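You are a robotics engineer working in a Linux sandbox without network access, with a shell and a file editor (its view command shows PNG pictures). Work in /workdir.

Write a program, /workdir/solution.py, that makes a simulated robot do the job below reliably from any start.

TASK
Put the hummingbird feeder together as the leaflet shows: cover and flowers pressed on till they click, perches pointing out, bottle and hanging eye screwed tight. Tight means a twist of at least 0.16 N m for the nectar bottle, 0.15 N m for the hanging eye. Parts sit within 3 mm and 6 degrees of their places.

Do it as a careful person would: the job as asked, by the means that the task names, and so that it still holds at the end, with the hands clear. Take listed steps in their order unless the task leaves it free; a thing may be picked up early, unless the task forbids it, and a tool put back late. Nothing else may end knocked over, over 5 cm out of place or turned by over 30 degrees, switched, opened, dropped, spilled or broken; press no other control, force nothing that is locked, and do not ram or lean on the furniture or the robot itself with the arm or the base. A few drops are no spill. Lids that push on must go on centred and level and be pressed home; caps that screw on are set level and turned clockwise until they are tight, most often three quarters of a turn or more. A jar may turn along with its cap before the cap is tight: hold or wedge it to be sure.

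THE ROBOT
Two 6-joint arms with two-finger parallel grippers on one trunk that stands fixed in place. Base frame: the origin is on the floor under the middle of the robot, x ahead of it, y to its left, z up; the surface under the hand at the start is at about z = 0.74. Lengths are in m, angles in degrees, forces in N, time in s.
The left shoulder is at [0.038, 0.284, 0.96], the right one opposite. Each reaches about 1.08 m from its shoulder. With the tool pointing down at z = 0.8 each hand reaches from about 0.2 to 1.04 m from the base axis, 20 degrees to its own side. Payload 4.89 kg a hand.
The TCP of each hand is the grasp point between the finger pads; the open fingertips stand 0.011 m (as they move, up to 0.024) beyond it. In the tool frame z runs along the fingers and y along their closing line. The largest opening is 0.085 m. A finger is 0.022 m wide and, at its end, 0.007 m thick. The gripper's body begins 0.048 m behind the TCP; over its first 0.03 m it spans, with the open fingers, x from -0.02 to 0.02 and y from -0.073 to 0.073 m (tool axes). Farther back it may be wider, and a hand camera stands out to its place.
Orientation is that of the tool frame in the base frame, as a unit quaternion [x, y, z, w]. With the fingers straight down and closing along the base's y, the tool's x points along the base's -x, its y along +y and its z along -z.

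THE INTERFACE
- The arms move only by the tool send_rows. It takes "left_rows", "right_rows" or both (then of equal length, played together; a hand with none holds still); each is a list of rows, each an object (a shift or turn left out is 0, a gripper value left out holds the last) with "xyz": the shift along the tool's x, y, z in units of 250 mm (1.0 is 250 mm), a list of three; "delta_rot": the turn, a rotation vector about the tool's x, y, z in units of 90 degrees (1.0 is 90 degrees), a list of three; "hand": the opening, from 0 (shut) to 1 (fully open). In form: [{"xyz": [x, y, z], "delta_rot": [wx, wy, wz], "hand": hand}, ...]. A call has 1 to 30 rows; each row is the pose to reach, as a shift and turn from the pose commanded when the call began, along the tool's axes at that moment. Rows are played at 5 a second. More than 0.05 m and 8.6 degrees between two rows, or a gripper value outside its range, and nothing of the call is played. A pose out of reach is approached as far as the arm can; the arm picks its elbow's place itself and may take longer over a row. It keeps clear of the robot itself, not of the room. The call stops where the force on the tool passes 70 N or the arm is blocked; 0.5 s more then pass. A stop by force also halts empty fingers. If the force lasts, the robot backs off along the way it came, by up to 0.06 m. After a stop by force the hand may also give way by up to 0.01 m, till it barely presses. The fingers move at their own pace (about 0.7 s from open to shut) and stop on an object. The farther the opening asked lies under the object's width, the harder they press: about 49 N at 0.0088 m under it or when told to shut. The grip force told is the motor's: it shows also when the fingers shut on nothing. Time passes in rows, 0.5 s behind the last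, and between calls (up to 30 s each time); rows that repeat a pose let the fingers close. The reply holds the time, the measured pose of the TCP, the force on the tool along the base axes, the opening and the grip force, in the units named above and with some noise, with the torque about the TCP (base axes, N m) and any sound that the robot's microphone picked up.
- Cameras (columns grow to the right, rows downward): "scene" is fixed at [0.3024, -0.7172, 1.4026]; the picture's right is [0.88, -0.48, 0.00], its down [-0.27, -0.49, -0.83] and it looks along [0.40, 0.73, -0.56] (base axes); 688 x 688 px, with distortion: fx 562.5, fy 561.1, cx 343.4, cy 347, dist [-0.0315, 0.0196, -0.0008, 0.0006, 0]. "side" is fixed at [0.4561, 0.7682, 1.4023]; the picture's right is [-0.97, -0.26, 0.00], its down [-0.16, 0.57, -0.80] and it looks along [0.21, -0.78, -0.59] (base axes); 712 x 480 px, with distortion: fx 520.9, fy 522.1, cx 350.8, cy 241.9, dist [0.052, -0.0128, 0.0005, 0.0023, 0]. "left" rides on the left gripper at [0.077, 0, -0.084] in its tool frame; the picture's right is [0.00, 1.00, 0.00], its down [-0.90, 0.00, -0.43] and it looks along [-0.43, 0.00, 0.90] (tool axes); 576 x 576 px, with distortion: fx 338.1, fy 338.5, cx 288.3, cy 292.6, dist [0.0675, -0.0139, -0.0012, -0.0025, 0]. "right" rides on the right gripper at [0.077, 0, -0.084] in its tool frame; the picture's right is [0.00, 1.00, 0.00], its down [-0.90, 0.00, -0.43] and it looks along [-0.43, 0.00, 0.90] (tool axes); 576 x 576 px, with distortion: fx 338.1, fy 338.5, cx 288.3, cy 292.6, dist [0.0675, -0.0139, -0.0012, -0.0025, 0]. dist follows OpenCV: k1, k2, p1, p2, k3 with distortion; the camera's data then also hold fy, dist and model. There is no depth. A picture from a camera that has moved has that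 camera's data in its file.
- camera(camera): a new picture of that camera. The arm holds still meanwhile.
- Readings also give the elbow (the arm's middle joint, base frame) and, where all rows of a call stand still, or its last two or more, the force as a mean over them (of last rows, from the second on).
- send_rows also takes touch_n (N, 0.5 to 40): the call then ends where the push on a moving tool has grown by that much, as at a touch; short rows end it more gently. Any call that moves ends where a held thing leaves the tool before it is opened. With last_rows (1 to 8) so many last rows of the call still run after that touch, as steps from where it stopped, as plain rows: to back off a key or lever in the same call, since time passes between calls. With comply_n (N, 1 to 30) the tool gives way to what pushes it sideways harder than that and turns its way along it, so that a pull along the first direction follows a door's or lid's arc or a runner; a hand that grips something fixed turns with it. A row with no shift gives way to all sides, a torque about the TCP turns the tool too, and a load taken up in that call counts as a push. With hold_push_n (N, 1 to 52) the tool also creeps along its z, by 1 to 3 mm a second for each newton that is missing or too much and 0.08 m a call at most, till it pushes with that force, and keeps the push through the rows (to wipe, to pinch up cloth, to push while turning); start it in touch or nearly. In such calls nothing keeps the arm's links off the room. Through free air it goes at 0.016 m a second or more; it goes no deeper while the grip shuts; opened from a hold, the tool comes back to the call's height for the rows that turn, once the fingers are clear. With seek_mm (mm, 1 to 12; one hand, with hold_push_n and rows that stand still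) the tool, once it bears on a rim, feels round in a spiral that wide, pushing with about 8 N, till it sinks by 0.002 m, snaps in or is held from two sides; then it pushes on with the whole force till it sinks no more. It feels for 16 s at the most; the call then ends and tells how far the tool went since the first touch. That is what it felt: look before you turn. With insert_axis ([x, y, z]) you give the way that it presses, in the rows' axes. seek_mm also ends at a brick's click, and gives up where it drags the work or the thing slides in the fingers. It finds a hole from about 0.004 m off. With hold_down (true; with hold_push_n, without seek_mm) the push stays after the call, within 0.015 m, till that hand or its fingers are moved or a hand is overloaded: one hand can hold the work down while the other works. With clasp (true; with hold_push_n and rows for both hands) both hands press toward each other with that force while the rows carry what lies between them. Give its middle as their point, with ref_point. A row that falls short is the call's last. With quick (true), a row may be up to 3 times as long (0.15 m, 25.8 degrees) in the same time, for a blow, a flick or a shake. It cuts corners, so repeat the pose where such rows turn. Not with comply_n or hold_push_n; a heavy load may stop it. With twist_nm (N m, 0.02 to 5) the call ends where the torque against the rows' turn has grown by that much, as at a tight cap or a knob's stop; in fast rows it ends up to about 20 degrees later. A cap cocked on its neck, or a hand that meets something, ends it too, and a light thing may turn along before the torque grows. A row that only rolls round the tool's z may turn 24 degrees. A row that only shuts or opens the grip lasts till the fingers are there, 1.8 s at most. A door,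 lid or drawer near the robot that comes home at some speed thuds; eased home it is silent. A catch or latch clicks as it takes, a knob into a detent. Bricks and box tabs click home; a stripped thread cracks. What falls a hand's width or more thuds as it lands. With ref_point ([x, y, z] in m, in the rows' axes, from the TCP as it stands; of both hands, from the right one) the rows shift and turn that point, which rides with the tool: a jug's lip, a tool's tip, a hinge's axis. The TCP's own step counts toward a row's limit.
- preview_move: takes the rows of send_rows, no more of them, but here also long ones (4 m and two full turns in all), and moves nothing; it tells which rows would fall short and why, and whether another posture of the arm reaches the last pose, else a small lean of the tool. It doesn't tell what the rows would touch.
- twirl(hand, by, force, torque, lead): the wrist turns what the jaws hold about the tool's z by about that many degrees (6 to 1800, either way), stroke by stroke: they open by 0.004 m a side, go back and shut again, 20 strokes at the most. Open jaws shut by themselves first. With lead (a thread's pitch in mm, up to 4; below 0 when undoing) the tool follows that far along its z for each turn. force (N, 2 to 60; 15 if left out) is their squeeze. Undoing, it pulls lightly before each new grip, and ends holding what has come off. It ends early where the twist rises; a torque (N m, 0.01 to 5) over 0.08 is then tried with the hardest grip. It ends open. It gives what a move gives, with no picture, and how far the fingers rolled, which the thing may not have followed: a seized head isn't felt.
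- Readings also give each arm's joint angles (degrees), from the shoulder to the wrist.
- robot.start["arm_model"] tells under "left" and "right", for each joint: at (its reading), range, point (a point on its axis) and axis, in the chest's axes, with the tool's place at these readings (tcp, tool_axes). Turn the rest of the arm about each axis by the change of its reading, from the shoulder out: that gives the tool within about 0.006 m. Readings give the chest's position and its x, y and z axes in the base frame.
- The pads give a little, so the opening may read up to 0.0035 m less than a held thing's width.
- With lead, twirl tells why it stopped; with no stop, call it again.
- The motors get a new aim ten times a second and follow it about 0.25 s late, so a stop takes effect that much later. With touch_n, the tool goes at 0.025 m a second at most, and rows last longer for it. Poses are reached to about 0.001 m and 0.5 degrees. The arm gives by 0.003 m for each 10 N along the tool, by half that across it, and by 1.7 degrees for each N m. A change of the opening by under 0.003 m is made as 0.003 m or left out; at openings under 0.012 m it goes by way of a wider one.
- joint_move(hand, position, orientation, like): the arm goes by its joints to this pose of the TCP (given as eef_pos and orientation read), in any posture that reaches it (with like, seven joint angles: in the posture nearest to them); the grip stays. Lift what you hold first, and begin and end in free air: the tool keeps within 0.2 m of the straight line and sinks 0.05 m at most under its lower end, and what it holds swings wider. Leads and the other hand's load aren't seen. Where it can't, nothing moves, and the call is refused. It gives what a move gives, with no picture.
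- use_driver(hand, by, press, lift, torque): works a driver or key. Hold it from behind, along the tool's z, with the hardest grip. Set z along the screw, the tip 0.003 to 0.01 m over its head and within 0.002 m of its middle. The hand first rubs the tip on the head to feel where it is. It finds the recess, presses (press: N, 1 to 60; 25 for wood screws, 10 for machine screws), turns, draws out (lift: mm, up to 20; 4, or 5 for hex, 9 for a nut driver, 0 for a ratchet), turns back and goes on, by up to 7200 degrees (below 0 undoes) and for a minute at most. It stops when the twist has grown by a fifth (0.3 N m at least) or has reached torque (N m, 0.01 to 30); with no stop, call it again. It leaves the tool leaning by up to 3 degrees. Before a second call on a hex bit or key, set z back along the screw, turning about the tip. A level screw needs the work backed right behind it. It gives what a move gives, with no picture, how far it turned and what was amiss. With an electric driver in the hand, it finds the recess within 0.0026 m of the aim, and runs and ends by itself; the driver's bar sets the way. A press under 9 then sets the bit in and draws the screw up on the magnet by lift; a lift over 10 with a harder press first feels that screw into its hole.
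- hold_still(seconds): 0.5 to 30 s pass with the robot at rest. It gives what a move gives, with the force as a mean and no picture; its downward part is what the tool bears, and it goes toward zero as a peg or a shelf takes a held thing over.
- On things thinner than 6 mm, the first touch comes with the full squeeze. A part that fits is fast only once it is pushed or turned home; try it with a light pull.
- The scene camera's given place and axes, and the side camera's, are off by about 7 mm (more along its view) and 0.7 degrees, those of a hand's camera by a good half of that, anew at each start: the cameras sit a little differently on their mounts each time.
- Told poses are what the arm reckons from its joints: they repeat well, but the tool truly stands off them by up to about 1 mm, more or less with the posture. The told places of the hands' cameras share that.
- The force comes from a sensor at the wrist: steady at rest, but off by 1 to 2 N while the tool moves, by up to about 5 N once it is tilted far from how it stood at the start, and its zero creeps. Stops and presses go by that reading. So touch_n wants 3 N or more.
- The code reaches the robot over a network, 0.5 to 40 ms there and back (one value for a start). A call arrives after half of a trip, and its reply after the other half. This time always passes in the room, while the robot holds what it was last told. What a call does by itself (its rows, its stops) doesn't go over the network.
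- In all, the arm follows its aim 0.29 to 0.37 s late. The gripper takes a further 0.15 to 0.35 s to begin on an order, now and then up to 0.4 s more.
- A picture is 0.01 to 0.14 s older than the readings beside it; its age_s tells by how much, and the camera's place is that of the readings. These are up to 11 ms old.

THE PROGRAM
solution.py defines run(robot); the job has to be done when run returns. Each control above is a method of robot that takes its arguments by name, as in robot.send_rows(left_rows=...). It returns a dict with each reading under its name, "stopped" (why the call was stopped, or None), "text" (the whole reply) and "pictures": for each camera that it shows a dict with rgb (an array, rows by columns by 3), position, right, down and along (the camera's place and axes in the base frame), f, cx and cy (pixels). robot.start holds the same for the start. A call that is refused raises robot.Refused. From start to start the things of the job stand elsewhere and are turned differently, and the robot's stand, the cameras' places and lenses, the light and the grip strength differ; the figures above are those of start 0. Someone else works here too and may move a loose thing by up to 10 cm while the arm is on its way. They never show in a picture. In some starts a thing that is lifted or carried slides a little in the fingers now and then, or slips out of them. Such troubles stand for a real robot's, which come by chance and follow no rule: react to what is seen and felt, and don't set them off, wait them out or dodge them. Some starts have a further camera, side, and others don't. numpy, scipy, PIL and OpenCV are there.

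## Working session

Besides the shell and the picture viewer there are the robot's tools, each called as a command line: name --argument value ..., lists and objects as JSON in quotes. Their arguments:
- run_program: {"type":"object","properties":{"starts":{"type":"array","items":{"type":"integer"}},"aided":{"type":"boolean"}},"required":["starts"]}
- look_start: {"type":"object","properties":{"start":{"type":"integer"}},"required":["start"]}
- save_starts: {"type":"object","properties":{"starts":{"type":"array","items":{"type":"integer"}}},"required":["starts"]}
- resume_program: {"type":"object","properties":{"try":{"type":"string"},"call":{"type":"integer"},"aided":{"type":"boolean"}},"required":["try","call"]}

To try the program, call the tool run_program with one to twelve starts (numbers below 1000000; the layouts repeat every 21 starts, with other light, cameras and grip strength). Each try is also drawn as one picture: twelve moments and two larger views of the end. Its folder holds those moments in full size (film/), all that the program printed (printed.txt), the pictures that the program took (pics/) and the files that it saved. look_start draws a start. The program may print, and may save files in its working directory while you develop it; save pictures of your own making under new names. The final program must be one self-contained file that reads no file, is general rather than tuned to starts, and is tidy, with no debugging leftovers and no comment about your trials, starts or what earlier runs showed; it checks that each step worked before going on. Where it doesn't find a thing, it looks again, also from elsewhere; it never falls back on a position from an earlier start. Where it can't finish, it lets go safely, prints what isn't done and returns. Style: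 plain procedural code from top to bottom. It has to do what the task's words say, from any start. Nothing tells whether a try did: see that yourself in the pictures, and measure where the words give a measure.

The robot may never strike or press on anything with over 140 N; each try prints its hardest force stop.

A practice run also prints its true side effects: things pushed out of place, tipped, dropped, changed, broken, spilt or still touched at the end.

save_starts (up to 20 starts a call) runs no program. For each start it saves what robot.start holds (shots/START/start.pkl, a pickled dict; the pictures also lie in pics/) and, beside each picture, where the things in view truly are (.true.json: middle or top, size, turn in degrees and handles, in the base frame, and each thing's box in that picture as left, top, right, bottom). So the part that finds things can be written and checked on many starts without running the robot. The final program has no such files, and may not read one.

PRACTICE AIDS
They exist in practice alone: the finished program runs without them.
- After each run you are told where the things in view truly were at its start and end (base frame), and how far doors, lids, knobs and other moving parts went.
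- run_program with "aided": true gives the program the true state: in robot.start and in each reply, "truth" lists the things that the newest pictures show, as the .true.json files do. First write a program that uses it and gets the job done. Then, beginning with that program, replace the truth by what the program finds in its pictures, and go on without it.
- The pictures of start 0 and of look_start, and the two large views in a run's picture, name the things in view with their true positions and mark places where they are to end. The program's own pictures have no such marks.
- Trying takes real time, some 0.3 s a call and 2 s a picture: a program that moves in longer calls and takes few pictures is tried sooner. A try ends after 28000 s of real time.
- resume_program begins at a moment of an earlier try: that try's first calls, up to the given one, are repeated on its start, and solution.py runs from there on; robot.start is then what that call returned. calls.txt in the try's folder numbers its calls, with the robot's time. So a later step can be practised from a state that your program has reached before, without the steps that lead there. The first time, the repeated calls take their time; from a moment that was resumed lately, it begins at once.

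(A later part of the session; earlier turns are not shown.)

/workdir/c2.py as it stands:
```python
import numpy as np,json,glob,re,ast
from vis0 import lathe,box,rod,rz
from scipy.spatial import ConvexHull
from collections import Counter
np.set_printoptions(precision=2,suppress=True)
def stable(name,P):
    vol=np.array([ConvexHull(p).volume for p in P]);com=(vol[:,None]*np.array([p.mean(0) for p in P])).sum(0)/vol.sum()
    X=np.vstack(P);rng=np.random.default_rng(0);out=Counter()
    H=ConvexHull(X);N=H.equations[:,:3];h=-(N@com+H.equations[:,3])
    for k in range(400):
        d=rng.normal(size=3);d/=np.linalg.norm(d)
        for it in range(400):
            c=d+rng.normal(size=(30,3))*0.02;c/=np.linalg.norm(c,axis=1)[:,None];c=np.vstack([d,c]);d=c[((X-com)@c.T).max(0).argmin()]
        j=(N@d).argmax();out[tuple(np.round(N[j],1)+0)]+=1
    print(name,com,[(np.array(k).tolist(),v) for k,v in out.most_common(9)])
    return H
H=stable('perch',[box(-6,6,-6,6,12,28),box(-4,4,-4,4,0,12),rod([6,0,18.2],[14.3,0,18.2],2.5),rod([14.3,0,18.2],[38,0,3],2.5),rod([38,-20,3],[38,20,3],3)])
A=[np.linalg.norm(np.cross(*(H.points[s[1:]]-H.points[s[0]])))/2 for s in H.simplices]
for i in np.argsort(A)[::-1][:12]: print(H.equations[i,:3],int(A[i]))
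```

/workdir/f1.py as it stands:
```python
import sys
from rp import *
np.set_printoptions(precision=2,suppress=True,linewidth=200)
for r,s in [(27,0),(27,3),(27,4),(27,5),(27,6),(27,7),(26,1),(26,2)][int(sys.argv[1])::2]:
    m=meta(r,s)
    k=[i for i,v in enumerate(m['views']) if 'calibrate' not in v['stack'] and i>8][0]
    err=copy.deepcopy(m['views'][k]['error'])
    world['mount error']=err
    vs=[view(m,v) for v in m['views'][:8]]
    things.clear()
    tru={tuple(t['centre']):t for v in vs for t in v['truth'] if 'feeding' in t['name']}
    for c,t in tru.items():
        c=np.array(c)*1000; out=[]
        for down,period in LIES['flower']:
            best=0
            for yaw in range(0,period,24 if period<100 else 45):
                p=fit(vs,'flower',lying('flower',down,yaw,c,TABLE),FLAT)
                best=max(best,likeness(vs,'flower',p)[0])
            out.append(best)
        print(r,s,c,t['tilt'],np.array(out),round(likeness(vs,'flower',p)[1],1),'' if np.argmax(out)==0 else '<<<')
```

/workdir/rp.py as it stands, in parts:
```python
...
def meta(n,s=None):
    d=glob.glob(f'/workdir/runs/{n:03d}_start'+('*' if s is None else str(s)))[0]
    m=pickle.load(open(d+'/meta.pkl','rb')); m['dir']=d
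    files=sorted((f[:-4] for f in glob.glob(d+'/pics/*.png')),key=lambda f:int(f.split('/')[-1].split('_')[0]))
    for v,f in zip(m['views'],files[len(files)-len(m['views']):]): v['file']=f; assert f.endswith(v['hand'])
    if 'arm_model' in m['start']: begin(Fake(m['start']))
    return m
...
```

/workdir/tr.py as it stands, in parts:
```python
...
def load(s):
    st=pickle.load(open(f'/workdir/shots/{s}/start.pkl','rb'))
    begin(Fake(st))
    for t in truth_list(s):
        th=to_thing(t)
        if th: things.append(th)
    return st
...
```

```bash
cd /workdir && cat src/d_plan.py; cat dbg.py; cat x9.py; cat r1.py; cat build.sh
```

```text
def survey(yaw=0):
    """Pictures of the whole work top, by each hand for its own side."""
    return [view for hand in HANDS for x, y in ((620, 340), (900, 340), (900, 110), (620, 110))
            for view in look_at(hand, np.array([x, y * SIDE[hand], TABLE]), 370, yaw)]


def look_round(point):
    """Looks at a place from three sides."""
    hand = next(iter(held), "left" if point[1] > 0 else "right")
    known, spot = list(things), (0, -0.23 if held else 0)
    take_stock([view for yaw in (-100, 0, 100) for view in look_at(hand, point, 250, yaw, spot)])
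    for thing in things:
        thing["studied"] |= all(thing is not other for other in known)


def look_again(thing):
    """Drops what is known of a thing and looks for it where it was."""
    forget(thing)
    look_round(np.r_[middle_of(thing["kind"], thing["pose"])[:2], TABLE + 10])


def find(kind, count=1):
    """The loose things of a kind, after looking all over the table again if too few are known."""
    for yaw in (0, 50, -50):
        if len(loose(kind)) < count:
            take_stock(survey(yaw))
    if not loose(kind):
        raise RuntimeError(f"no {kind} is to be seen")
    return loose(kind)


def follow(thing, views):
    """Measures a thing afresh. If it isn't there as it was, looks for it close by and tells so."""
    pose, score = settle(apart_from_others(views, thing), thing["kind"], thing["pose"])
    if score > (0.6 if thing["kind"] == "bottle" else 0.72):
        set_pose(thing, pose)
        return True
    look_again(thing)
    return False


def calibrate(hand):
    """Finds how a hand's camera sits on its mount, from pictures of one large part from near and far and all sides."""
    near = (500, 100 * SIDE[hand])
    shots = ((-135, 170, (0, -0.3)), (-90, 310, (-0.1, -0.4)), (-45, 170, (0.25, -0.3)),
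             (45, 170, (0, -0.3)), (90, 310, (0.1, -0.4)), (135, 170, (-0.25, -0.3)))
    for _ in range(4):
        thing = min(loose("basin") + loose("cover") or find("basin"),
                    key=lambda thing: norm(thing["pose"][:2, 3] - near) - 100 * (thing["kind"] == "basin"))
        kind, point = thing["kind"], middle_of(thing["kind"], thing["pose"])
        views = [view for yaw, distance, spot in shots for view in look_at(hand, point, distance, yaw, spot)]
        forget(thing)
        before = world["mount error"][hand]
        pose = fit(views, kind, lying(kind, -UP, turn_of(thing["pose"])[2], point, TABLE), FLAT, calibrate=True)
        scores = [likeness([view], kind, pose)[0] for view in views]
        if len(scores) > 3 and np.median(scores) > 0.85 and min(scores) > 0.6:
            add(thing | {"pose": pose})
            return
        world["mount error"][hand] = before
        take_stock(views[-2:], ["red"])
    raise RuntimeError(f"the {hand} camera's pictures don't agree")


# ---------------------------------------------------------------- choosing grips and places

def leaning_pinch(width, height, past, lean):
    """The tool's pose whose pads lie on the z axis and reach down to a height."""
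    side = -1 if lean < 0 else 1
    corner = shift(side * ((11 + past) * min(abs(lean), 90) / 90 - 11), 0, height)
    return corner @ turn(y=-lean) @ shift(x=11 * side) @ DOWN @ shift(z=-fingertip(width))


def pinches(kind):
    """Tool poses in a part's own frame that pinch it, each with its width and whether it holds a low end."""
    found = [(turn(z=yaw) @ shift(y=radius) @ leaning_pinch(width, height, past, lean), width, False, abs(lean))
             for width, height, past, radius, yaws, leans in PINCHES[kind] for lean in leans for yaw in yaws]
    found += [(end @ turn(z=yaw) @ leaning_pinch(width, -height, past, lean), width, True, abs(lean))
              for width, height, past, end, yaws, leans in LOW_PINCHES.get(kind, []) for lean in leans for yaw in yaws]
    return [dict(zip(("pose", "width", "low", "lean"), pinch)) for pinch in found]


def rough_pinches(thing):
    """Pinches from above that hold a thing as it lies, well enough to carry it to a better place."""
    kind, found = thing["kind"], []
    points, middle = placed(thing["pose"], SKIN[kind]), middle_of(kind, thing["pose"])
    floor = max(points[:, 2].min() + 2, points[:, 2].max() - 40)
    heading = max(thing["pose"][:2, 0], thing["pose"][:2, 2], key=norm)
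    for yaw in np.degrees(np.arctan2(heading[1], heading[0])) + ALL_ROUND:
        for lean in LEANS + (-55, 55):
            for offset in range(-36, 37, 9):
                frame = shift(*middle[:2], floor + 11 * abs(np.sin(np.radians(lean)))) @ turn(z=yaw) @ shift(x=offset)
                frame = frame @ turn(y=lean) @ DOWN
                local = placed(inv(frame), points)
                local = local[(np.abs(local[:, 0]) < 13) & (local[:, 2] < 2)]
                if len(local) and 3 < np.ptp(local[:, 1]) < WIDE - 16:
                    low, high = local[:, 1].min(), local[:, 1].max()
                    spots = np.array([local[np.abs(local[:, 1] - side) < 0.7].mean(0) for side in (low, high)])
                    skew = angle_between(spots[1] - spots[0], (0, 1, 0))
                    if skew < 15 and np.abs(spots[:, 0]).max() < 8 and spots[:, 2].max() < -2:
                        pose = inv(thing["pose"]) @ frame @ shift(0, (low + high) / 2, -fingertip(high - low))
                        awkward = 30 + skew + abs(offset) / 2
                        found.append({"pose": pose, "width": high - low, "low": False, "lean": awkward})
    return found


def backed(tool, height):
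    """The tool drawn back along its fingers till it is so much higher."""
    return tool @ shift(z=height / min(tool[2, 2], -0.5))


def posture(hand, tool):
    """The cost of a leaning tool, a rolled wrist, a camera that looks flatly and a pose that has failed before."""
    roll = angle_between(-tool[:3, 0], outward(hand, tool[:3, 3]))
    sight = angle_between(tool[:3, :3] @ (-77, 0, 170), -UP)
    failures = sum(norm(pose[:3, 3] - tool[:3, 3]) < 30 and pose[:3, 0] @ tool[:3, 0] > 0.6
                   for pose in world["in vain"])
    return angle_between(tool[:3, 2], -UP) + 0.04 * roll + 0.5 * max(0.0, sight - 35) + 30 * failures


def obstacles(but):
    return [placed(thing["pose"], SKIN[thing["kind"]]) for thing in things if thing is not but]


def strain(hand, tool, start, width, opening, clouds):
    """What it costs to come to a pose from a start: little room and a stretched arm. Infinite if it can't be done."""
    corners = placed(tool, np.vstack([hand_points(width), hand_points(opening)]))
    if corners[:, 2].min() < TABLE + 0.8:
        return np.inf
    # The leaflet leans back somewhere behind the parts.
    cost = max(0.0, (corners[:, 0] - 0.45 * (corners[:, 2] - TABLE)).max() - max(980, tool[0, 3] + 12))
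    boxes = np.vstack([hand_boxes(opening), hand_boxes(width)[:1]])
    way = between(tool, start, 18.0)
    for points in clouds:
        points = points[norm(points - tool[:3, 3], axis=1) < 230]
        if len(points):
            gap = min(hand_gap(pose, boxes, points) for pose in [tool] + way)
            if gap < 1.2:
                return np.inf
            cost += 3 * max(0.0, 9 - gap)
    points = np.vstack(clouds + [np.zeros((1, 3))])
    for pose in (shift(z=25) @ tool, tool, start):
        angles = arm_angles(hand, pose)
        if angles is None:
            return np.inf
        joints = np.vstack([arm_pose(hand, angles)[1][2:], placed(pose, 150 * -UP)])
        links = np.vstack([np.linspace(a, b, 7) for a, b in zip(joints, joints[1:])])
        if links[:, 2].min() < TABLE + 75 or cKDTree(links).query(points, distance_upper_bound=72)[0].min() < 72:
            return np.inf
        cost += 0.4 * max(0.0, 35 - angles[2])
    top, angles = overhead(hand, start)
    if angles is None or any(hand_gap(pose, boxes, points) < 8 for pose in between(start, top, 30.0)):
        return np.inf
    return cost


def plan_place(hand, thing, grip, width, goals):
    """The cost and the number of the goal at which a part, so gripped, is best put down."""
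    clouds = obstacles(thing)
    tools = [goal @ inv(grip) for goal in goals]
    best = (np.inf, None)
    for bound, k in sorted((posture(hand, tool), k) for k, tool in enumerate(tools)):
        if bound > min(best[0] - 12, 85):
            break
        cost = bound + strain(hand, tools[k], shift(z=45) @ tools[k], width, width + 8, clouds)
        if cost < best[0] and not bumps(thing, goals[k]):
            best = (cost, k)
    return best


def bumps(thing, pose):
    """Whether a part, lowered to a pose, would meet a loose thing other than the basin."""
    own = placed(pose, SKIN[thing["kind"]])
    others = np.vstack([placed(other["pose"], SKIN[other["kind"]]) for other in things if other is not thing
                        and "seat" not in other and other["kind"] not in ("basin", "base")] + [np.zeros((1, 3))])
    others = others[others[:, 2] > own[:, 2].min() - 5]
    return len(others) > 0 and cKDTree(own[:, :2]).query(others[:, :2], distance_upper_bound=5)[0].min() < 5


def plan_meeting(giver, thing, giving, width):
    """The taker's pinch and the part's pose at which the hands meet in a V, low over a free spot, or None."""
    taker, options = OTHER[giver], []
    own = placed(giving, np.vstack([hand_points(width, 5), hand_points(width + 12, 5)]))
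    for pinch in pinches(thing["kind"]):
        spread = angle_between(giving[:3, 2], pinch["pose"][:3, 2])
        if not pinch["low"] and 55 < spread < 170:
            alike = abs(giving[:3, 1] @ pinch["pose"][:3, 1])
            options.append((pinch["lean"] + 25 * alike + 0.3 * abs(spread - 90), pinch))
    spots, clouds, tries = (free_spot(thing, 130), (640, 0)), obstacles(thing), 0
    for _, pinch in sorted(options, key=lambda option: option[0]):
        taking = pinch["pose"]
        boxes = np.vstack([hand_boxes(pinch["width"]), hand_boxes(pinch["width"] + 18)])
        if tries == 8 or min(hand_gap(taking @ shift(z=-back), boxes, own) for back in (0, 15, 30)) < 3:
            continue
        tries += 1
        across, down = giving[:3, 2] - taking[:3, 2], giving[:3, 2] + taking[:3, 2]
        frame = np.eye(4)
        frame[1, :3], frame[2, :3] = -SIDE[giver] * across / norm(across), -down / norm(down)
        frame[0, :3] = np.cross(frame[1, :3], frame[2, :3])
        for spot, lift, pitch in product(spots, (15, 90), (0, -25, 20)):
            pose = shift(*spot, TABLE) @ turn(y=pitch) @ frame @ shift(*-(giving[:3, 3] + taking[:3, 3]) / 2)
            pose = shift(z=lift + max(shortfall(giver, pose @ giving), shortfall(taker, pose @ taking))) @ pose
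            if all(strain(hand, pose @ tool, pose @ tool @ shift(z=-100), width, width + 18, clouds) < 20
                   for hand, tool in ((giver, giving), (taker, taking))):
                return pinch, pose
    return None


def plan_pick(choice, hands, goals, near=None):
    """The best thing to pick up, with hand, pinch and opening, or None. Poses like near are preferred.

    The pinch lets the thing be put at one of the goals; with no goals, it only has to hold.
    """
    kind, options = choice[0]["kind"], []
    for thing in choice:
        for pinch in pinches(kind) + ([] if goals else rough_pinches(thing)):
            tool = thing["pose"] @ pinch["pose"]
            if tool[2, 2] < -0.5:
                extra = 50 if pinch["low"] else pinch["lean"]
                extra += 0 if near is None else 0.1 * norm(turn_of(inv(near) @ tool))
                options += [(posture(hand, tool) + extra, hand, thing, pinch, tool) for hand in hands]
    clouds = {id(thing): obstacles(thing) for thing in choice}
    least, best, failed = np.inf, None, []
    for bound, hand, thing, pinch, tool in sorted(options, key=lambda option: option[0]):
        if bound > least - 2:
            break
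        width, own = pinch["width"], placed(thing["pose"], SKIN[kind])
        if failed.count((hand, pinch["lean"])) > 1 or arm_angles(hand, tool) is None:
            continue
        if hand_gap(tool, hand_boxes(width + 8)[1:], own) < 1:
            continue
        start, others = backed(tool, 68), clouds[id(thing)]
        cost, play = min((bound + 16 - play + strain(hand, tool, start, width, width + play, others), play)
                         for play in (16, 9))
        if cost < least - 2:
            if not goals or (plan_meeting(hand, thing, pinch["pose"], width) if pinch["low"] else
                             plan_place(hand, thing, inv(pinch["pose"]), width, goals)[1] is not None):
                least, best = cost, (hand, thing, pinch, width + play)
            elif pinch["low"]:
                failed.append((hand, pinch["lean"]))
    return best


def free_spot(thing, wanted):
    """The place within easy reach of both arms that has most room round it, up to the room wanted."""
    spots = np.array([(x, y) for x in range(560, 781, 10) for y in range(-200, 201, 10)] + [thing["pose"][:2, 3]])
    room = np.full(len(spots), float(wanted))
    for other in things:
        if other is not thing:
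            gaps = cKDTree(placed(other["pose"], SKIN[other["kind"]])[:, :2]).query(spots)[0]
            room = np.minimum(room, gaps - (25 if other["kind"] in ("bottle", "moat", "eye") else 0))
    worth = room - 0.08 * norm(spots - (640, 0), axis=1)
    worth[-1] += 8 if 560 < spots[-1, 0] < 780 and abs(spots[-1, 1]) < 200 else -np.inf
    return spots[worth.argmax()]




# ================================================================ debugging harness
import pickle, time, copy, traceback
DBG = {"n": 0, "depth": 0, "views": [], "calls": [], "states": {}, "truth": {}, "t0": time.process_time()}
np.set_printoptions(precision=1, suppress=True, linewidth=200)
NAMES = {'nectar basin': 'basin', 'feeder cover': 'cover', 'feeding flower': 'flower', 'perch': 'perch', 'nectar bottle': 'bottle',
         'ant moat': 'moat', 'hanging eye': 'eye', 'flower holder': 'flower holder', 'bottle holder': 'bottle holder'}


def say(*a):
    print(f"[{DBG['n']}|{world['reply']['clock']:.0f}s]" + " " * DBG["depth"], *a, file=DBG.setdefault("log", None) or DBG.__setitem__("log", open("trace.txt", "w")) or DBG["log"], flush=True)


def brief(x):
    if isinstance(x, dict) and "kind" in x:
        return f"<{x['kind']} {middle_of(x['kind'], x['pose'])} z{np.round(x['pose'][:3, 2], 2).tolist()}>"
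    if isinstance(x, dict) and "width" in x:
        return f"pinch(w{x['width']:.0f} low{int(x['low'])} l{x['lean']:.0f})"
    if isinstance(x, np.ndarray):
        return str(x[:3, 3]) if x.shape == (4, 4) else str(x)
    if isinstance(x, (list, tuple)):
        return "(" + " ".join(brief(y) for y in x) + ")" if len(x) <= 4 and not (x and isinstance(x[0], dict) and "rgb" in x[0]) and not (x and isinstance(x[0], np.ndarray)) else f"#{len(x)}"
    if isinstance(x, float):
        return f"{x:.2f}"
    return str(x)


def versus(thing):
    kind = thing["kind"]
    truth = [t for t in DBG["truth"] if NAMES.get(t["name"]) == ("basin" if kind == "base" else kind)]
    if not truth:
        return ""
    mine = placed(thing["pose"], 14 * UP) if kind == "base" else middle_of(kind, thing["pose"])
    t = min(truth, key=lambda t: norm(np.array(t["centre"]) * 1000 - mine))
    return f" err{mine - np.array(t['centre']) * 1000} tilt{t['tilt']} yaw{t['yaw']}"


class Spy:
    def __init__(self, robot):
        self.robot, self.start, self.Refused = robot, robot.start, robot.Refused

    def __getattr__(self, name):
        def call(**kw):
            if DBG["n"] > 900:
                raise KeyError("too many calls")
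            reply = getattr(self.robot, name)(**kw)
            DBG["n"] += 1
            if reply.get("truth"):
                DBG["truth"] = reply["truth"]
            if name == "camera":
                hand = kw["camera"]
                DBG["views"].append({"n": DBG["n"], "hand": hand, "tool": tool_of(hand) if hand in HANDS else None, "opening": opening_of(hand) if hand in HANDS else None,
                                     "truth": reply.get("truth"), "things": copy.deepcopy(things), "error": copy.deepcopy(world["mount error"]),
                                     "kinds": set(world["kinds"]), "stack": [f.name for f in traceback.extract_stack()[-14:-2] if f.name not in ("inner", "<listcomp>")]})
            else:
                DBG["calls"].append({"n": DBG["n"], "kw": kw, "reply": {k: v for k, v in reply.items() if k not in ("pictures", "truth")}})
                notes = [l for l in reply["text"].splitlines() if not l.startswith(("left_", "right_", "clock", "chest"))]
                if (reply["stopped"] and "touch_n" not in kw and "twist_nm" not in kw) or any("heard" in l for l in notes):
                    say("   !!", reply["stopped"], [l for l in notes if "heard" in l])
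            return reply
        return call


def trace(name, before=False, after=None):
    plain = globals()[name]

    def inner(*a, **k):
        if before:
            say(name, *map(brief, a))
            DBG["depth"] += 1
        try:
            out = plain(*a, **k)
        finally:
            DBG["depth"] -= before
        say(("/" + name) if before else name + " " + " ".join(map(brief, a)), "->", brief(out), after(*a) if after else "")
        return out
    globals()[name] = inner


def snapshot():
    DBG["states"][DBG["n"]] = copy.deepcopy(({k: v for k, v in world.items() if k not in ("robot", "reply")}, things, held))


def listing(*a):
    return "".join(f"\n        {brief(t)} {t.get('score', 0):.2f}{versus(t)}" for t in things)


for name in ("pick", "hand_over", "put_down", "insert", "press_home", "screw_tight", "inspect", "site_basin", "survey", "look_round"):
    trace(name, True)
trace("calibrate", True, lambda h: f"{world['mount error'][h][:3, 3]} {np.round(turn_of(world['mount error'][h]), 2).tolist()}")
plain_plan = plan_pick


def plan_pick(choice, hands, goals, near=None):
    t = time.process_time()
    plan = plain_plan(choice, hands, goals, near)
    if near is None or plan is None:
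        say("plan_pick", len(choice), len(goals), brief(plan), f"{time.process_time() - t:.1f}s")
    return plan


trace("follow", False, lambda t, v: f"like{np.round(likeness(v, t['kind'], t['pose']), 2).tolist()}" + versus(t))
trace("take", False, lambda h, t, w: f"opening {opening_of(h):.1f}")
trace("add", False, lambda t: f"{t['score']:.2f}" + versus(t))
trace("forget")
trace("lower", False, lambda h, *a: f"load{np.round(load_on(h), 2).tolist()}")
trace("screw_by", False, lambda h, *a: f"load{np.round(load_on(h), 3).tolist()} z{tool_of(h)[2, 3]:.1f} roll{roll_of(h):.0f}")
plain_measure = measure_grip


def measure_grip(hand, views, *a, **k):
    old = held[hand]["grip"]
    plain_measure(hand, views, *a, **k)
    t = held[hand]
    say("measure_grip", t["kind"], "moved", middle_of(t["kind"], t["grip"]) - middle_of(t["kind"], old), turn_of(t["grip"] @ inv(old)),
        np.round(likeness(views, t["kind"], t["pose"]), 2).tolist(), versus(t))


plain_mount, plain_run, plain_begin = mount, run, begin


def mount(kind):
    snapshot()
    say("=== MOUNT", kind, f"cpu {time.process_time() - DBG['t0']:.0f}", listing() if kind == "cover" else "")
    plain_mount(kind)


def run(robot):
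    try:
        plain_run(Spy(robot))
        say("end", f"cpu {time.process_time() - DBG['t0']:.0f}")
    finally:
        pickle.dump({k: DBG[k] for k in ("views", "calls", "states")} | {"start": {k: v for k, v in robot.start.items()}}, open("meta.pkl", "wb"))


plain_sits = seat_likeness


def seat_likeness(views, thing):
    like = plain_sits(views, thing)
    if like[1] > 0.1 and like[0] < 0.65:
        say("sits", brief(thing), np.round(like, 2).tolist())
    return like

import pickle, glob
def show(tag, hand):
    r = world["reply"]; t = tool_of(hand)
    F = np.array(r[hand + "_contact_force"]); M = np.array(r[hand + "_moment"]) - M0[0]
    T = M + np.cross([0, 0, t[2, 3] / 1000 - 0.759], F)
    print(tag, t[:3, 3].round(1).tolist(), "l", round(angle_between(t[:3, 2], -UP), 1), F.round(1).tolist(), "tw", M[2].round(2), "T", round(norm(T[:2]), 2), round(roll_of(hand)), (r["stopped"] or "")[:18], [l for l in r["text"].splitlines() if "heard" in l] or "", yaws(), flush=True)
def yaws():
    r = {t["name"]: t["yaw"] for t in world["robot"].camera(camera="scene")["truth"]}
    return [int(r.get(k, 999)) for k in ("feeder cover", "nectar bottle", "hanging eye")]
M0 = [None]
plain_screw = screw_by
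def screw_by(hand, angle, **o):
    out = plain_screw(hand, angle, **o); show(f"{angle:.0f}", hand); return out
def state():
    r = world["robot"].camera(camera="scene")
    print([(t["name"][-6:], t["centre"], t["yaw"]) for t in r["truth"] if t["name"] in ("nectar basin", "nectar bottle", "hanging eye")])
def restore(robot):
    for d in glob.glob("/workdir/runs/040_start*"):
        m = pickle.load(open(d + "/meta.pkl", "rb"))
        for c in m["calls"]:
            if abs(c["reply"]["clock"] - robot.start["clock"]) < 3 and all(norm(np.subtract(c["reply"][h + "_eef_pos"], robot.start[h + "_eef_pos"])) < 0.002 for h in HANDS):
                n = c["n"]; w, th, hl = m["states"][max(k for k in m["states"] if k <= n)]
                world.update(w); world.update(robot=robot, reply=robot.start, popped=False, clicked=False, slipped=False)
                things[:] = [v for v in m["views"] if v["n"] <= n][-1]["things"]
                hand = min(HANDS, key=lambda h: abs(tool_of(h)[1, 3]))
                for t in things:
                    if "grip" in t:
                        held[hand] = t; t["pose"] = tool_of(hand) @ t["grip"]
                return hand
def run(robot):
    hand = restore(robot); M0[0] = np.array(robot.start[hand + "_moment"])
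    state()
    print(screw_tight(hand)); show("end", hand); state()
    leave(hand); park(hand)
    if "eye" in missing() and loose("eye") and not loose("bottle") == []:
        pass
from rp import *
np.set_printoptions(precision=1,suppress=True,linewidth=200)
m=meta(56,120)
ref=[v for v in m['views'] if v['n']==253][0]
world['mount error']=copy.deepcopy(ref['error']); world['kinds']=set(ref['kinds'])
def raw(name,opening=55.2):
    f='/workdir/runs/055_start120/pics/'+name
    p=json.load(open(f+'.json')); p['rgb']=np.array(Image.open(f+'.png').convert('RGB'))
    tool=camera_pose(p)@inv(world['mount'])
    v=read_picture(name.split('_')[1],p,tool,opening); v['n']=name; return v
nominal=[t for t in ref['things'] if t['kind']=='bottle'][0]['grip']
def measure(v,grip,slack=0.05,slide=4.0):
    tool=v['tool']
    sideways = np.cross(tool[:3, 1], UP) / norm(np.cross(tool[:3, 1], UP))
    axes = np.c_[sideways, tool[:3, 1], np.cross(sideways, tool[:3, 1])]
    pivot = placed(tool, (fingertip(55.2) - 6) * UP)
    spread = (slack, 0.3 + slack, slide, 0.1 + slack, 1.5, 1 + slack)
    return inv(tool)@fit([v],'bottle',tool@grip,spread,axes,pivot)
if __name__=='__main__':
    print('nominal',nominal[:3,3],nominal[:3,2]*100)
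    ims=[]; g=nominal
    for name in ('295_left','298_left','304_left','309_left','325_left'):
        v=raw(name)
        g=measure(v,g,1 if name=='295_left' else 0.05)
        print(name,g[:3,3],g[:3,2]*100,likeness([v],'bottle',v['tool']@g))
        for dz in (0,4,8,12):
            h=measure(v,shift(z=dz)@nominal,1); print('    ',dz,h[:3,3],h[:3,2]*100,np.round(likeness([v],'bottle',v['tool']@h),2).tolist())
        if len(ims)<6: ims+= [draw(v,[{'kind':'bottle','pose':v['tool']@g}],(140,230,440,530),2)[:500,50:550], cv2.resize(mask_image(v)[230:530,140:440],None,fx=2,fy=2)[:500,50:550]]
    sheet(ims[0::2]+ims[1::2],'a',3)
#!/bin/bash
# build.sh [extra files]: joins the sources into solution.py
cd /workdir; cat src/a_shapes.py src/b_arm.py src/c_see.py src/d_plan.py src/e_do.py > core.py; cat core.py "$@" > solution.py
```

```bash
cd /workdir && ls -lt --time-style=full-iso *.py | awk '{print $6,$7,$9}' | cut -c1-60 | head -70; grep -l perch e*.py x*.py p*.py k*.py m*.py f1.py c1.py c2.py; ls runs | tail -30; ls runs/055_start105
```

```text
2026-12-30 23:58:13.465324266 r2.py
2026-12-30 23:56:59.761473318 r1.py
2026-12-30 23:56:59.761191799 solution.py
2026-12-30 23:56:59.757473318 core.py
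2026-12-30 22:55:52.513339283 final_a.py
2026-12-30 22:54:29.413336246 q.py
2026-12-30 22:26:56.942030062 x7.py
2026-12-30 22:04:11.441688802 x9.py
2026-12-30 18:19:05.534577447 x8.py
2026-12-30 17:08:23.432581056 q2.py
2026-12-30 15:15:08.962873908 x6.py
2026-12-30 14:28:29.743488954 x5.py
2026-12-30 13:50:12.561607317 x4.py
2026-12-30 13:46:56.652135504 x3.py
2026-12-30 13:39:50.524101883 x2.py
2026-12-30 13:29:44.762017110 x1.py
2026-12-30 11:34:37.420370359 rows31.py
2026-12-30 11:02:17.952627711 t.py
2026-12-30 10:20:11.393598435 p3.py
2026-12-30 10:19:27.711447569 p2.py
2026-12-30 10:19:03.951679637 t5.py
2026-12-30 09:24:11.830909401 v4.py
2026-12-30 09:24:11.821244601 dbg.py
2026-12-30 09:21:13.495901410 f1.py
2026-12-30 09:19:40.408712219 cl.py
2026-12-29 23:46:30.468373799 rp.py
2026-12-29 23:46:30.460585890 rp2.py
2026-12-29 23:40:13.244096583 p1.py
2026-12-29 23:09:06.492542511 ed.py
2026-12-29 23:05:51.790092736 k2.py
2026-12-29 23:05:21.962202246 k1.py
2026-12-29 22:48:56.441121235 v3.py
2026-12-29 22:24:21.398112314 v2.py
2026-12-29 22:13:12.790087877 tr.py
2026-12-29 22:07:16.069980759 c2.py
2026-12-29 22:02:46.701805345 c1.py
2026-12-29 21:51:48.915889512 e18.py
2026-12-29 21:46:57.260369336 e17.py
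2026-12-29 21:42:28.188886634 e16.py
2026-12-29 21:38:46.490012355 e15.py
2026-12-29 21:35:57.061474337 e14.py
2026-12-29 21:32:46.788059468 e13.py
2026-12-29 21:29:55.392168034 e12.py
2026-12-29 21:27:40.645762775 e11.py
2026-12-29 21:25:16.881982765 e10.py
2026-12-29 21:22:01.757975633 e9.py
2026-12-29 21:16:43.117963987 e8.py
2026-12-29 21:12:38.481955046 e7.py
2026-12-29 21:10:09.161129329 m4.py
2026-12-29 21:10:09.157440579 e6.py
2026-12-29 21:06:43.416761802 e5.py
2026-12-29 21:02:59.980165000 e4.py
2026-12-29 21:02:59.975857900 lib0.py
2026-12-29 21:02:34.661932977 m3.py
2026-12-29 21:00:12.877927795 e3.py
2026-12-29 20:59:31.809926294 m2.py
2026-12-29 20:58:56.032304150 m1.py
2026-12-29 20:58:56.029924986 vis0.py
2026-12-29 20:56:09.740615232 v1.py
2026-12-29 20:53:16.565912579 e2.py
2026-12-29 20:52:50.881911640 t1.py
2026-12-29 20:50:03.764880476 mont.py
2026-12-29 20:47:42.841831156 e1.py
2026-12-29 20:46:34.921897899 show.py
e1.py
e2.py
e4.py
e5.py
e6.py
e7.py
e8.py
x1.py
x2.py
x3.py
x4.py
x5.py
x6.py
p1.py
p2.py
p3.py
m1.py
m4.py
c2.py
040_start51
040_start52
040_start54
041_start17
042_start17
043_start17
044_start45
045_start45
046_start45
047_start45
048_start45
049_start45
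050_start45
051_start45
052_start45
053_start45
054_start45
055_start105
055_start108
055_start109
055_start110
055_start112
055_start116
055_start118
055_start119
055_start120
055_start121
055_start122
055_start124
056_start120
calls.txt
film
film.png
pics
printed.txt
solution.py
```

```bash
cd /workdir && for f in x1 x2 x3 x4 x5 x6; do echo "--- $f"; head -c 2600 $f.py; done
```

```text
--- x1


import pickle
def tp(tag):
    r = world["robot"].camera(camera="scene")
    b = [t for t in r["truth"] if t["name"] == "feeder cover"]
    ps = [t for t in r["truth"] if t["name"] == "perch"]
    print(tag, round(world["reply"]["clock"]), [(t["centre"], t["tilt"], t["yaw"]) for t in b], [(t["yaw"], t["tilt"], t["centre"][2]) for t in ps], flush=True)
def run(robot):
    w, th, hl = pickle.load(open("/workdir/runs/030_start17/meta.pkl", "rb"))["states"][262]
    world.update(w); things[:] = th; world["robot"] = robot; world["reply"] = robot.hold_still(seconds=0.5)
    tp("start")
    hand = "left"
    for k, (mode, way) in enumerate((("press", -1), ("press", 1), ("pinch", -1), ("pinch", 1))):
        base = foundation()
        follow(base, look_at(hand, base["pose"][:3, 3] + 30 * UP, 220))
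        perch = mounted("perch")[k]
        pose = perch["pose"] @ inv(SAG)
        out = pose[:3, 0]
        print("==", mode, way, "yaw", np.degrees(np.arctan2(out[1], out[0])).round())
        if mode == "press":
            tools = [pose @ shift(x=-1, z=28 + fingertip(0)) @ turn(z=y) @ DOWN for y in (0, 180)]
            tool = min(tools, key=lambda t: posture(hand, t))
            travel(hand, shift(z=20) @ tool, 0)
            rest = load_on(hand)
            send(hand, [shift(z=z) @ tool for z in np.arange(18, -4, -1.0)], touch_n=3)
            print(load_on(hand) - rest, tool_of(hand)[:3, 3] - tool[:3, 3])
            tp("pressed")
            move(hand, shift(*out * 2.5 * way) @ tool_of(hand), step=0.6)
            print(load_on(hand) - rest)
            tp("dragged")
            move(hand, shift(z=5) @ tool_of(hand), step=0.5)
        else:
            tools = [pose @ turn(z=y) @ leaning_pinch(12, 22, 11, 0) for y in (90, 270)]
            tool = min(tools, key=lambda t: posture(hand, t))
            travel(hand, shift(z=25) @ tool, 26)
            move(hand, tool, step=4.0)
            print(set_fingers(hand, 0))
            rest = load_on(hand)
            tp("pinched")
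            move(hand, shift(*out * 2.5 * way - 1.5 * UP) @ tool_of(hand), step=0.6)
            print(load_on(hand) - rest)
            tp("dragged")
            set_fingers(hand, 20)
        tp("let go")
        world["reply"] = robot.hold_still(seconds=3); tp("3 s")
        world["reply"] = robot.hold_still(seconds=20); tp("23 s")
        move(hand, shift(z=40) @ tool_of(hand))
--- x2


import pickle
def tp():
    r = world["robot"].camera(camera="scene")
    b = [t for t in r["truth"] if t["name"] == "feeder cover"]
    ps = [t for t in r["truth"] if t["name"] == "perch"]
    return [t["tilt"] for t in b], [t["tilt"] for t in ps]
def run(robot):
    w, th, hl = pickle.load(open("/workdir/runs/030_start17/meta.pkl", "rb"))["states"][262]
    world.update(w); things[:] = th; world["robot"] = robot; world["reply"] = robot.hold_still(seconds=0.5)
    hand = "left"
    base = foundation()
    follow(base, look_at(hand, base["pose"][:3, 3] + 30 * UP, 220))
    cover = base["pose"] @ SEATS["cover"][0]
    tools = [cover @ turn(z=y) @ leaning_pinch(38, 17, 11, 0) for y in (45, 135, 225, 315)]
    tool = min(tools, key=lambda t: posture(hand, t))
    travel(hand, shift(z=25) @ tool, 46)
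    move(hand, tool, step=4.0)
    print(set_fingers(hand, 0))
    zero = tool_of(hand)
    up = shift(z=12) @ zero
    move(hand, up, step=4.0)
    axis = base["pose"][:3, 0]
    out = []
    for a in np.arange(-1.2, 1.21, 0.06):
        move(hand, shift(z=6) @ about(up[:3, 3], turn(*axis * (a + 3))) @ up)
        goal = about(up[:3, 3], turn(*axis * a)) @ up
        send(hand, [goal] * 3)
        got = turn_of(tool_of(hand) @ inv(zero))
        out.append((round(float(got @ axis), 2), round(float(got @ base["pose"][:3, 1]), 2), *tp()))
    for o in sorted(out):
        print(*o)
--- x3


import pickle
def tp(tag):
    r = world["robot"].camera(camera="scene")
    b = [t for t in r["truth"] if t["name"] == "feeder cover"]
    ps = [t for t in r["truth"] if t["name"] == "perch"]
    print(tag, round(world["reply"]["clock"]), [(t["centre"], t["tilt"]) for t in b], [(t["tilt"], t["centre"][2]) for t in ps], "click" * world["clicked"], flush=True)
def run(robot):
    w, th, hl = pickle.load(open("/workdir/runs/030_start17/meta.pkl", "rb"))["states"][262]
    world.update(w); things[:] = th; world["robot"] = robot; world["reply"] = robot.hold_still(seconds=0.5); world["clicked"] = False
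    hand = "left"
    for k, way in enumerate(((-1, 0), (-1, 1), (1, 0), (-1, -1))):
        base = foundation()
        follow(base, look_at(hand, base["pose"][:3, 3] + 30 * UP, 220))
        pose = mounted("perch")[k]["pose"] @ inv(SAG)
        out, side = pose[:3, 0], pose[:3, 1]
        print("==", way, "yaw", np.degrees(np.arctan2(out[1], out[0])).round())
        tools = [pose @ SAG @ turn(z=y) @ leaning_pinch(12, 17, 11, 0) for y in (0, 180)]
        tool = min(tools, key=lambda t: posture(hand, t))
        travel(hand, shift(z=25) @ tool, 26)
        move(hand, tool, step=4.0)
        set_fingers(hand, 0)
        rest = load_on(hand)
        level = pose @ inv(pose @ SAG) @ tool
        move(hand, shift(z=1.5) @ level, step=0.6)
        move(hand, shift(*3 * (way[0] * out + way[1] * side)) @ level, step=0.6)
        bear_down(hand, 4, rest)
        print(load_on(hand) - rest, opening_of(hand))
        tp("seated")
        set_fingers(hand, 19)
        tp("let go")
        world["reply"] = robot.hold_still(seconds=10); tp("10 s")
        move(hand, shift(z=40) @ tool_of(hand))
--- x4


import pickle
def tp(tag):
    out = {}
    for cam in ("side", "scene"):
        r = world["robot"].camera(camera=cam)
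        out |= {(t["name"][-5:], round(t["yaw"] / 10)): (t["tilt"], t["centre"][2]) for t in r["truth"] if t["name"] in ("perch", "feeder cover")}
    print(tag, round(world["reply"]["clock"]), out, "click" * world["clicked"], flush=True)
def run(robot):
    w, th, hl = pickle.load(open("/workdir/runs/030_start17/meta.pkl", "rb"))["states"][262]
    world.update(w); things[:] = th; world["robot"] = robot; world["reply"] = robot.hold_still(seconds=0.5); world["clicked"] = False
    base = foundation()
    follow(base, look_at("left", base["pose"][:3, 3] + 30 * UP, 220))
    perch = min(mounted("perch"), key=lambda t: t["pose"][1, 3])
    pose = perch["pose"] @ inv(SAG)
    out = pose[:3, 0]
    print("out", out)
    # left fingertips lean on the far side of the cover
    spot = base["pose"] @ perch["seat"] @ inv(SAG) @ shift(-115, 0, 27.5)
    lean = spot @ turn(y=-35) @ turn(z=180) @ DOWN @ shift(z=-fingertip(0) - 6)
    print(lean[:3, 2], lean[:3, 0], travel("left", shift(z=25) @ lean, 0))
    rest = load_on("left")
    send("left", [shift(z=z) @ lean for z in np.arange(23, -8, -1.5)], touch_n=4)
    bear_down("left", 22, rest)
    print("left", load_on("left") - rest, tool_of("left")[:3, 3] - lean[:3, 3])
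    hand = "right"
    tools = [pose @ shift(z=28 + fingertip(0)) @ turn(z=y) @ DOWN for y in (0, 180)]
    tool = min(tools, key=lambda t: -t[:3, 0] @ out)
    print(travel(hand, shift(z=20) @ tool, 0, alone=False))
    rest = load_on(hand)
    send(hand, [shift(z=z) @ tool for z in np.arange(18, -4, -1.0)], touch_n=3)
    for force in (8, 16, 25, 35, 45, 55, 62):
        bear_down(hand, force, rest)
        world["reply"] = robot.hold_still(seconds=2)
        print(force, load_on(hand) - rest, (tool_of(hand)[:3, 3] - tool[:3, 3]).round(1))
        tp("  pressed")
    bear_down(hand, 5, rest)
    move(hand, shift(z=40) @ tool_of(hand), step=3.0)
    tp("let go")
    move("left", shift(z=60) @ tool_of("left"), step=5.0)
    tp("both off")
--- x5


import pickle
def tp(tag):
    r = world["robot"].camera(camera="scene")
    b = [t for t in r["truth"] if t["name"] == "feeder cover"][0]
    ps = [t for t in r["truth"] if t["name"] == "perch"]
    print(tag, round(world["reply"]["clock"]), b["yaw"], [(int((t["yaw"] - b["yaw"] + 45) % 90 - 45), t["tilt"], round(t["centre"][2] * 1000)) for t in ps], flush=True)
def run(robot):
    w, th, hl = pickle.load(open("/workdir/runs/030_start17/meta.pkl", "rb"))["states"][262]
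    world.update(w); things[:] = th; world["robot"] = robot; world["reply"] = robot.hold_still(seconds=0.5); world["clicked"] = False
    hand = "left"
    for k, twist in enumerate((5, -7, 9, -12)):
        base = foundation()
        follow(base, look_at(hand, base["pose"][:3, 3] + 30 * UP, 220))
        pose = mounted("perch")[k]["pose"] @ inv(SAG)
        out, side = pose[:3, 0], pose[:3, 1]
        print("==", twist, "yaw", np.degrees(np.arctan2(out[1], out[0])).round())
        tools = [pose @ SAG @ turn(z=y) @ leaning_pinch(12, 17, 11, 0) for y in (0, 180)]
        tool = min(tools, key=lambda t: posture(hand, t))
        travel(hand, shift(z=25) @ tool, 26)
        move(hand, tool, step=4.0)
        set_fingers(hand, 0)
        rest = load_on(hand)
        level = pose @ inv(pose @ SAG) @ tool
        move(hand, level, step=0.6)
        tp("level")
        send(hand, [about(pose[:3, 3], turn(z=a)) @ level for a in list(np.linspace(0, twist, 6)[1:]) + [twist]])
        print(load_on(hand) - rest, opening_of(hand))
        tp("twisted")
        set_fingers(hand, 21)
        tp("let go")
        world["reply"] = robot.hold_still(seconds=10); tp("10 s")
        move(hand, shift(z=40) @ tool_of(hand))
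    for _ in range(3):
        world["reply"] = robot.hold_still(seconds=30); tp("later")
--- x6


import pickle
def state():
    r = world["robot"].camera(camera="side")
    b = [t for t in r["truth"] if t["name"] == "feeder cover"]
    ps = [t for t in r["truth"] if t["name"] == "perch"]
    if len(ps) < 4 or not b:
        r = world["robot"].camera(camera="scene")
        b += [t for t in r["truth"] if t["name"] == "feeder cover"]
        ps += [t for t in r["truth"] if t["name"] == "perch"]
    out = []
    for perch in mounted("perch"):
        at = middle_of("perch", perch["pose"])
        t = [t for t in ps if norm(np.array(t["centre"]) * 1000 - at) < 30]
        out.append(f'{int((t[0]["yaw"] - b[0]["yaw"] + 45) % 90 - 45)}/{t[0]["tilt"]}' if t and b else "?")
    return " ".join(out)
def start(run_name, call):
    w, th, hl = pickle.load(open(f"/workdir/runs/{run_name}/meta.pkl", "rb"))["states"][call]
    return w, th
def trial(hand, k, twist, back=0.0, radial=0.0, dz=0.0, wait=8):
    base = foundation()
    perch = mounted("perch")[k]
    def tools():
        pose = perch["pose"] @ inv(SAG)
        options = [pose @ turn(z=y) @ leaning_pinch(12, 16, 11, lean) for y in (0, 180) for lean in (-15, 15, -25, 25)]
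        options = [t for t in options if t[:3, 2] @ pose[:3, 0] < 0]
        best = min(options, key=lambda t: posture(hand, t) + strain(hand, t, backed(t, 45), 12, 26, obstacles(perch)))
        return pose, pose @ SAG @ inv(pose) @ best
    pose, tool = tools()
    travel(hand, backed(tool, 55), 26)
    follow(base, [look(hand)])
    pose, tool = tools()
    move(hand, backed(tool, 20))
    move(hand, tool, step=4.0)
    set_fingers(hand, 0)
    rest = load_on(hand)
    level = shift(*pose[:3, 0] * radial + dz * UP) @ pose @ about((0, 0, 8), turn(y=-back)) @ inv(pose @ SAG) @ tool
    send(hand, between(tool_of(hand), level, 0.6, 2.0) + [about(pose[:3, 3], turn(z=a)) @ level for a in list(np.linspace(0, twist, 6)[1:]) + [twist]])
    load = load_on(hand) - rest
    a = state()
    set_fingers(hand, 21)
    move(hand, backed(tool, 55), step=10.0)
    b = state()
    world["reply"] = world["robot"].hold_still(seconds=wait)
    print(f"k{k} {twist} {back} {radial} {dz} {load.round(2).tolist()} | {a} | {b} | {state()}", flush=True)
def setup(robot):
    w, th = start("030_start17", 350)
    world.update(w); things[:] = th; world["robot"] = robot; world["reply"] = robot.hold_still(seconds=0.5); world["clicked"] = False
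    for t in loose("eye"): forget(t)
    base = foundation()
    follow(base, look_at("left", base["pose"][:3, 3] + 30 * UP, 280, 0, (0, 0)))
def run(robot):
    setup(robot)
    for twist, back, radial, dz in ((-7, 0, 0,
```

```bash
cd /workdir && python - <<'E'
import pickle,glob
for d in sorted(glob.glob('runs/040_start*'))+['runs/056_start120']:
    try: m=pickle.load(open(d+'/meta.pkl','rb'))
    except Exception as e: print(d,e); continue
    seen={}
    for v in m['views'][-25:]:
        for t in (v['truth'] or []):
            if t['name']=='perch': seen[tuple(round(c,2) for c in t['centre'][:2])]=t
    print(d,[(t['tilt'],t['centre'][2]) for t in seen.values()])
print(t)
print([t for t in v['truth']])
E
```

```text
runs/040_start39 [(6, 0.772), (0, 0.754), (6, 0.772), (0, 0.754), (0, 0.842), (6, 0.772), (0, 0.843), (6, 0.772), (6, 0.772), (6, 0.772), (6, 0.772), (6, 0.772)]
runs/040_start41 [(6, 0.772), (0, 0.842), (0, 0.754), (6, 0.772), (6, 0.772), (6, 0.772), (0, 0.844), (6, 0.772), (6, 0.772), (6, 0.772), (6, 0.772)]
runs/040_start42 [(0, 0.754), (6, 0.772), (6, 0.772), (6, 0.772), (0, 0.844), (6, 0.772), (6, 0.772), (6, 0.772), (6, 0.772)]
runs/040_start43 [(0, 0.754), (6, 0.772), (0, 0.754), (6, 0.772), (0, 0.843), (6, 0.772), (0, 0.843), (6, 0.772), (6, 0.772), (6, 0.772), (6, 0.772)]
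runs/040_start44 [(6, 0.772), (6, 0.772), (2, 0.838), (6, 0.772), (6, 0.771), (6, 0.772), (6, 0.772)]
runs/040_start45 [(0, 0.754), (6, 0.772), (6, 0.772), (6, 0.772), (0, 0.844), (6, 0.772), (6, 0.771), (6, 0.771), (6, 0.772), (6, 0.771), (6, 0.771)]
runs/040_start47 [(0, 0.754), (0, 0.754), (0, 0.754), (0, 0.754)]
runs/040_start48 [(6, 0.772), (6, 0.772), (6, 0.772), (6, 0.772), (6, 0.772), (6, 0.772), (6, 0.772), (6, 0.772)]
runs/040_start50 [(6, 0.772), (6, 0.772), (0, 0.754), (0, 0.754), (0, 0.844), (6, 0.772), (0, 0.843), (6, 0.772), (6, 0.772), (6, 0.772), (6, 0.772), (6, 0.772)]
runs/040_start51 [(6, 0.772), (6, 0.772), (6, 0.772), (0, 0.844), (6, 0.772), (6, 0.772), (6, 0.772), (6, 0.772), (6, 0.772), (6, 0.772)]
runs/040_start52 [(6, 0.772), (6, 0.772), (0, 0.754), (6, 0.772), (0, 0.843), (6, 0.772), (6, 0.772), (6, 0.772), (6, 0.772), (6, 0.772), (6, 0.772)]
runs/040_start54 [(6, 0.772), (6, 0.772), (0, 0.842), (6, 0.772), (6, 0.772), (6, 0.772), (6, 0.772), (6, 0.772), (1, 0.773), (6, 0.772), (6, 0.772)]
runs/056_start120 [(0, 0.754), (0, 0.754), (6, 0.772), (6, 0.772), (0, 0.842), (6, 0.772), (6, 0.772), (0, 0.843), (6, 0.772), (6, 0.772), (6, 0.772), (6, 0.772)]
{'name': 'bottle holder', 'centre': [0.969, -0.238, 0.753], 'size': [0.076, 0.076, 0.026], 'yaw': -90.0, 'tilt': 0, 'foot_top_z': [0.74, 0.766]}
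[{'name': 'nectar basin', 'centre': [0.567, -0.146, 0.754], 'size': [0.12, 0.12, 0.028], 'yaw': 90.0, 'tilt': 0, 'foot_top_z': [0.74, 0.768]}, {'name': 'perch', 'centre': [0.577, -0.057, 0.772], 'size': [0.048, 0.04, 0.029], 'yaw': 84.0, 'tilt': 6, 'foot_top_z': [0.755, 0.788]}, {'name': 'perch', 'centre': [0.557, -0.234, 0.772], 'size': [0.048, 0.04, 0.029], 'yaw': -96.0, 'tilt': 6, 'foot_top_z': [0.755, 0.788]}, {'name': 'perch', 'centre': [0.479, -0.136, 0.772], 'size': [0.048, 0.04, 0.029], 'yaw': 174.0, 'tilt': 6, 'foot_top_z': [0.755, 0.788]}, {'name': 'perch', 'centre': [0.655, -0.156, 0.772], 'size': [0.048, 0.04, 0.029], 'yaw': -6.0, 'tilt': 6, 'foot_top_z': [0.755, 0.788]}, {'name': 'ant moat', 'centre': [0.567, -0.145, 0.892], 'size': [0.054, 0.054, 0.016], 'yaw': 121.0, 'tilt': 0, 'foot_top_z': [0.884, 0.9]}, {'name': 'feeder cover', 'centre': [0.567, -0.146, 0.773], 'size': [0.155, 0.155, 0.028], 'yaw': -96.0, 'tilt': 0, 'foot_top_z': [0.759, 0.787]}, {'name': 'feeding flower', 'centre': [0.572, -0.101, 0.775], 'size': [0.025, 0.024, 0.022], 'yaw': -9.0, 'tilt': 0, 'foot_top_z': [0.764, 0.787]}, {'name': 'feeding flower', 'centre': [0.562, -0.19, 0.775], 'size': [0.025, 0.024, 0.022], 'yaw': -37.0, 'tilt': 0, 'foot_top_z': [0.764, 0.787]}, {'name': 'feeding flower', 'centre': [0.612, -0.15, 0.775], 'size': [0.025, 0.024, 0.022], 'yaw': 169.0, 'tilt': 0, 'foot_top_z': [0.764, 0.787]}, {'name': 'feeding flower', 'centre': [0.522, -0.141, 0.775], 'size': [0.025, 0.024, 0.022], 'yaw': -7.0, 'tilt': 0, 'foot_top_z': [0.764, 0.787]}, {'name': 'nectar bottle', 'centre': [0.567, -0.146, 0.834], 'size': [0.056, 0.056, 0.126], 'yaw': -102.0, 'tilt': 0, 'foot_top_z': [0.771, 0.897]}, {'name': 'hanging eye', 'centre': [0.567, -0.146, 0.91], 'size': [0.029, 0.016, 0.044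], 'yaw': 116.0, 'tilt': 0, 'foot_top_z': [0.888, 0.932]}, {'name': 'flower holder', 'centre': [0.755, -0.265, 0.747], 'size': [0.184, 0.04, 0.014], 'yaw': -90.0, 'tilt': 0, 'foot_top_z': [0.74, 0.754]}, {'name': 'bottle holder', 'centre': [0.969, -0.238, 0.753], 'size': [0.076, 0.076, 0.026], 'yaw': -90.0, 'tilt': 0, 'foot_top_z': [0.74, 0.766]}]
```

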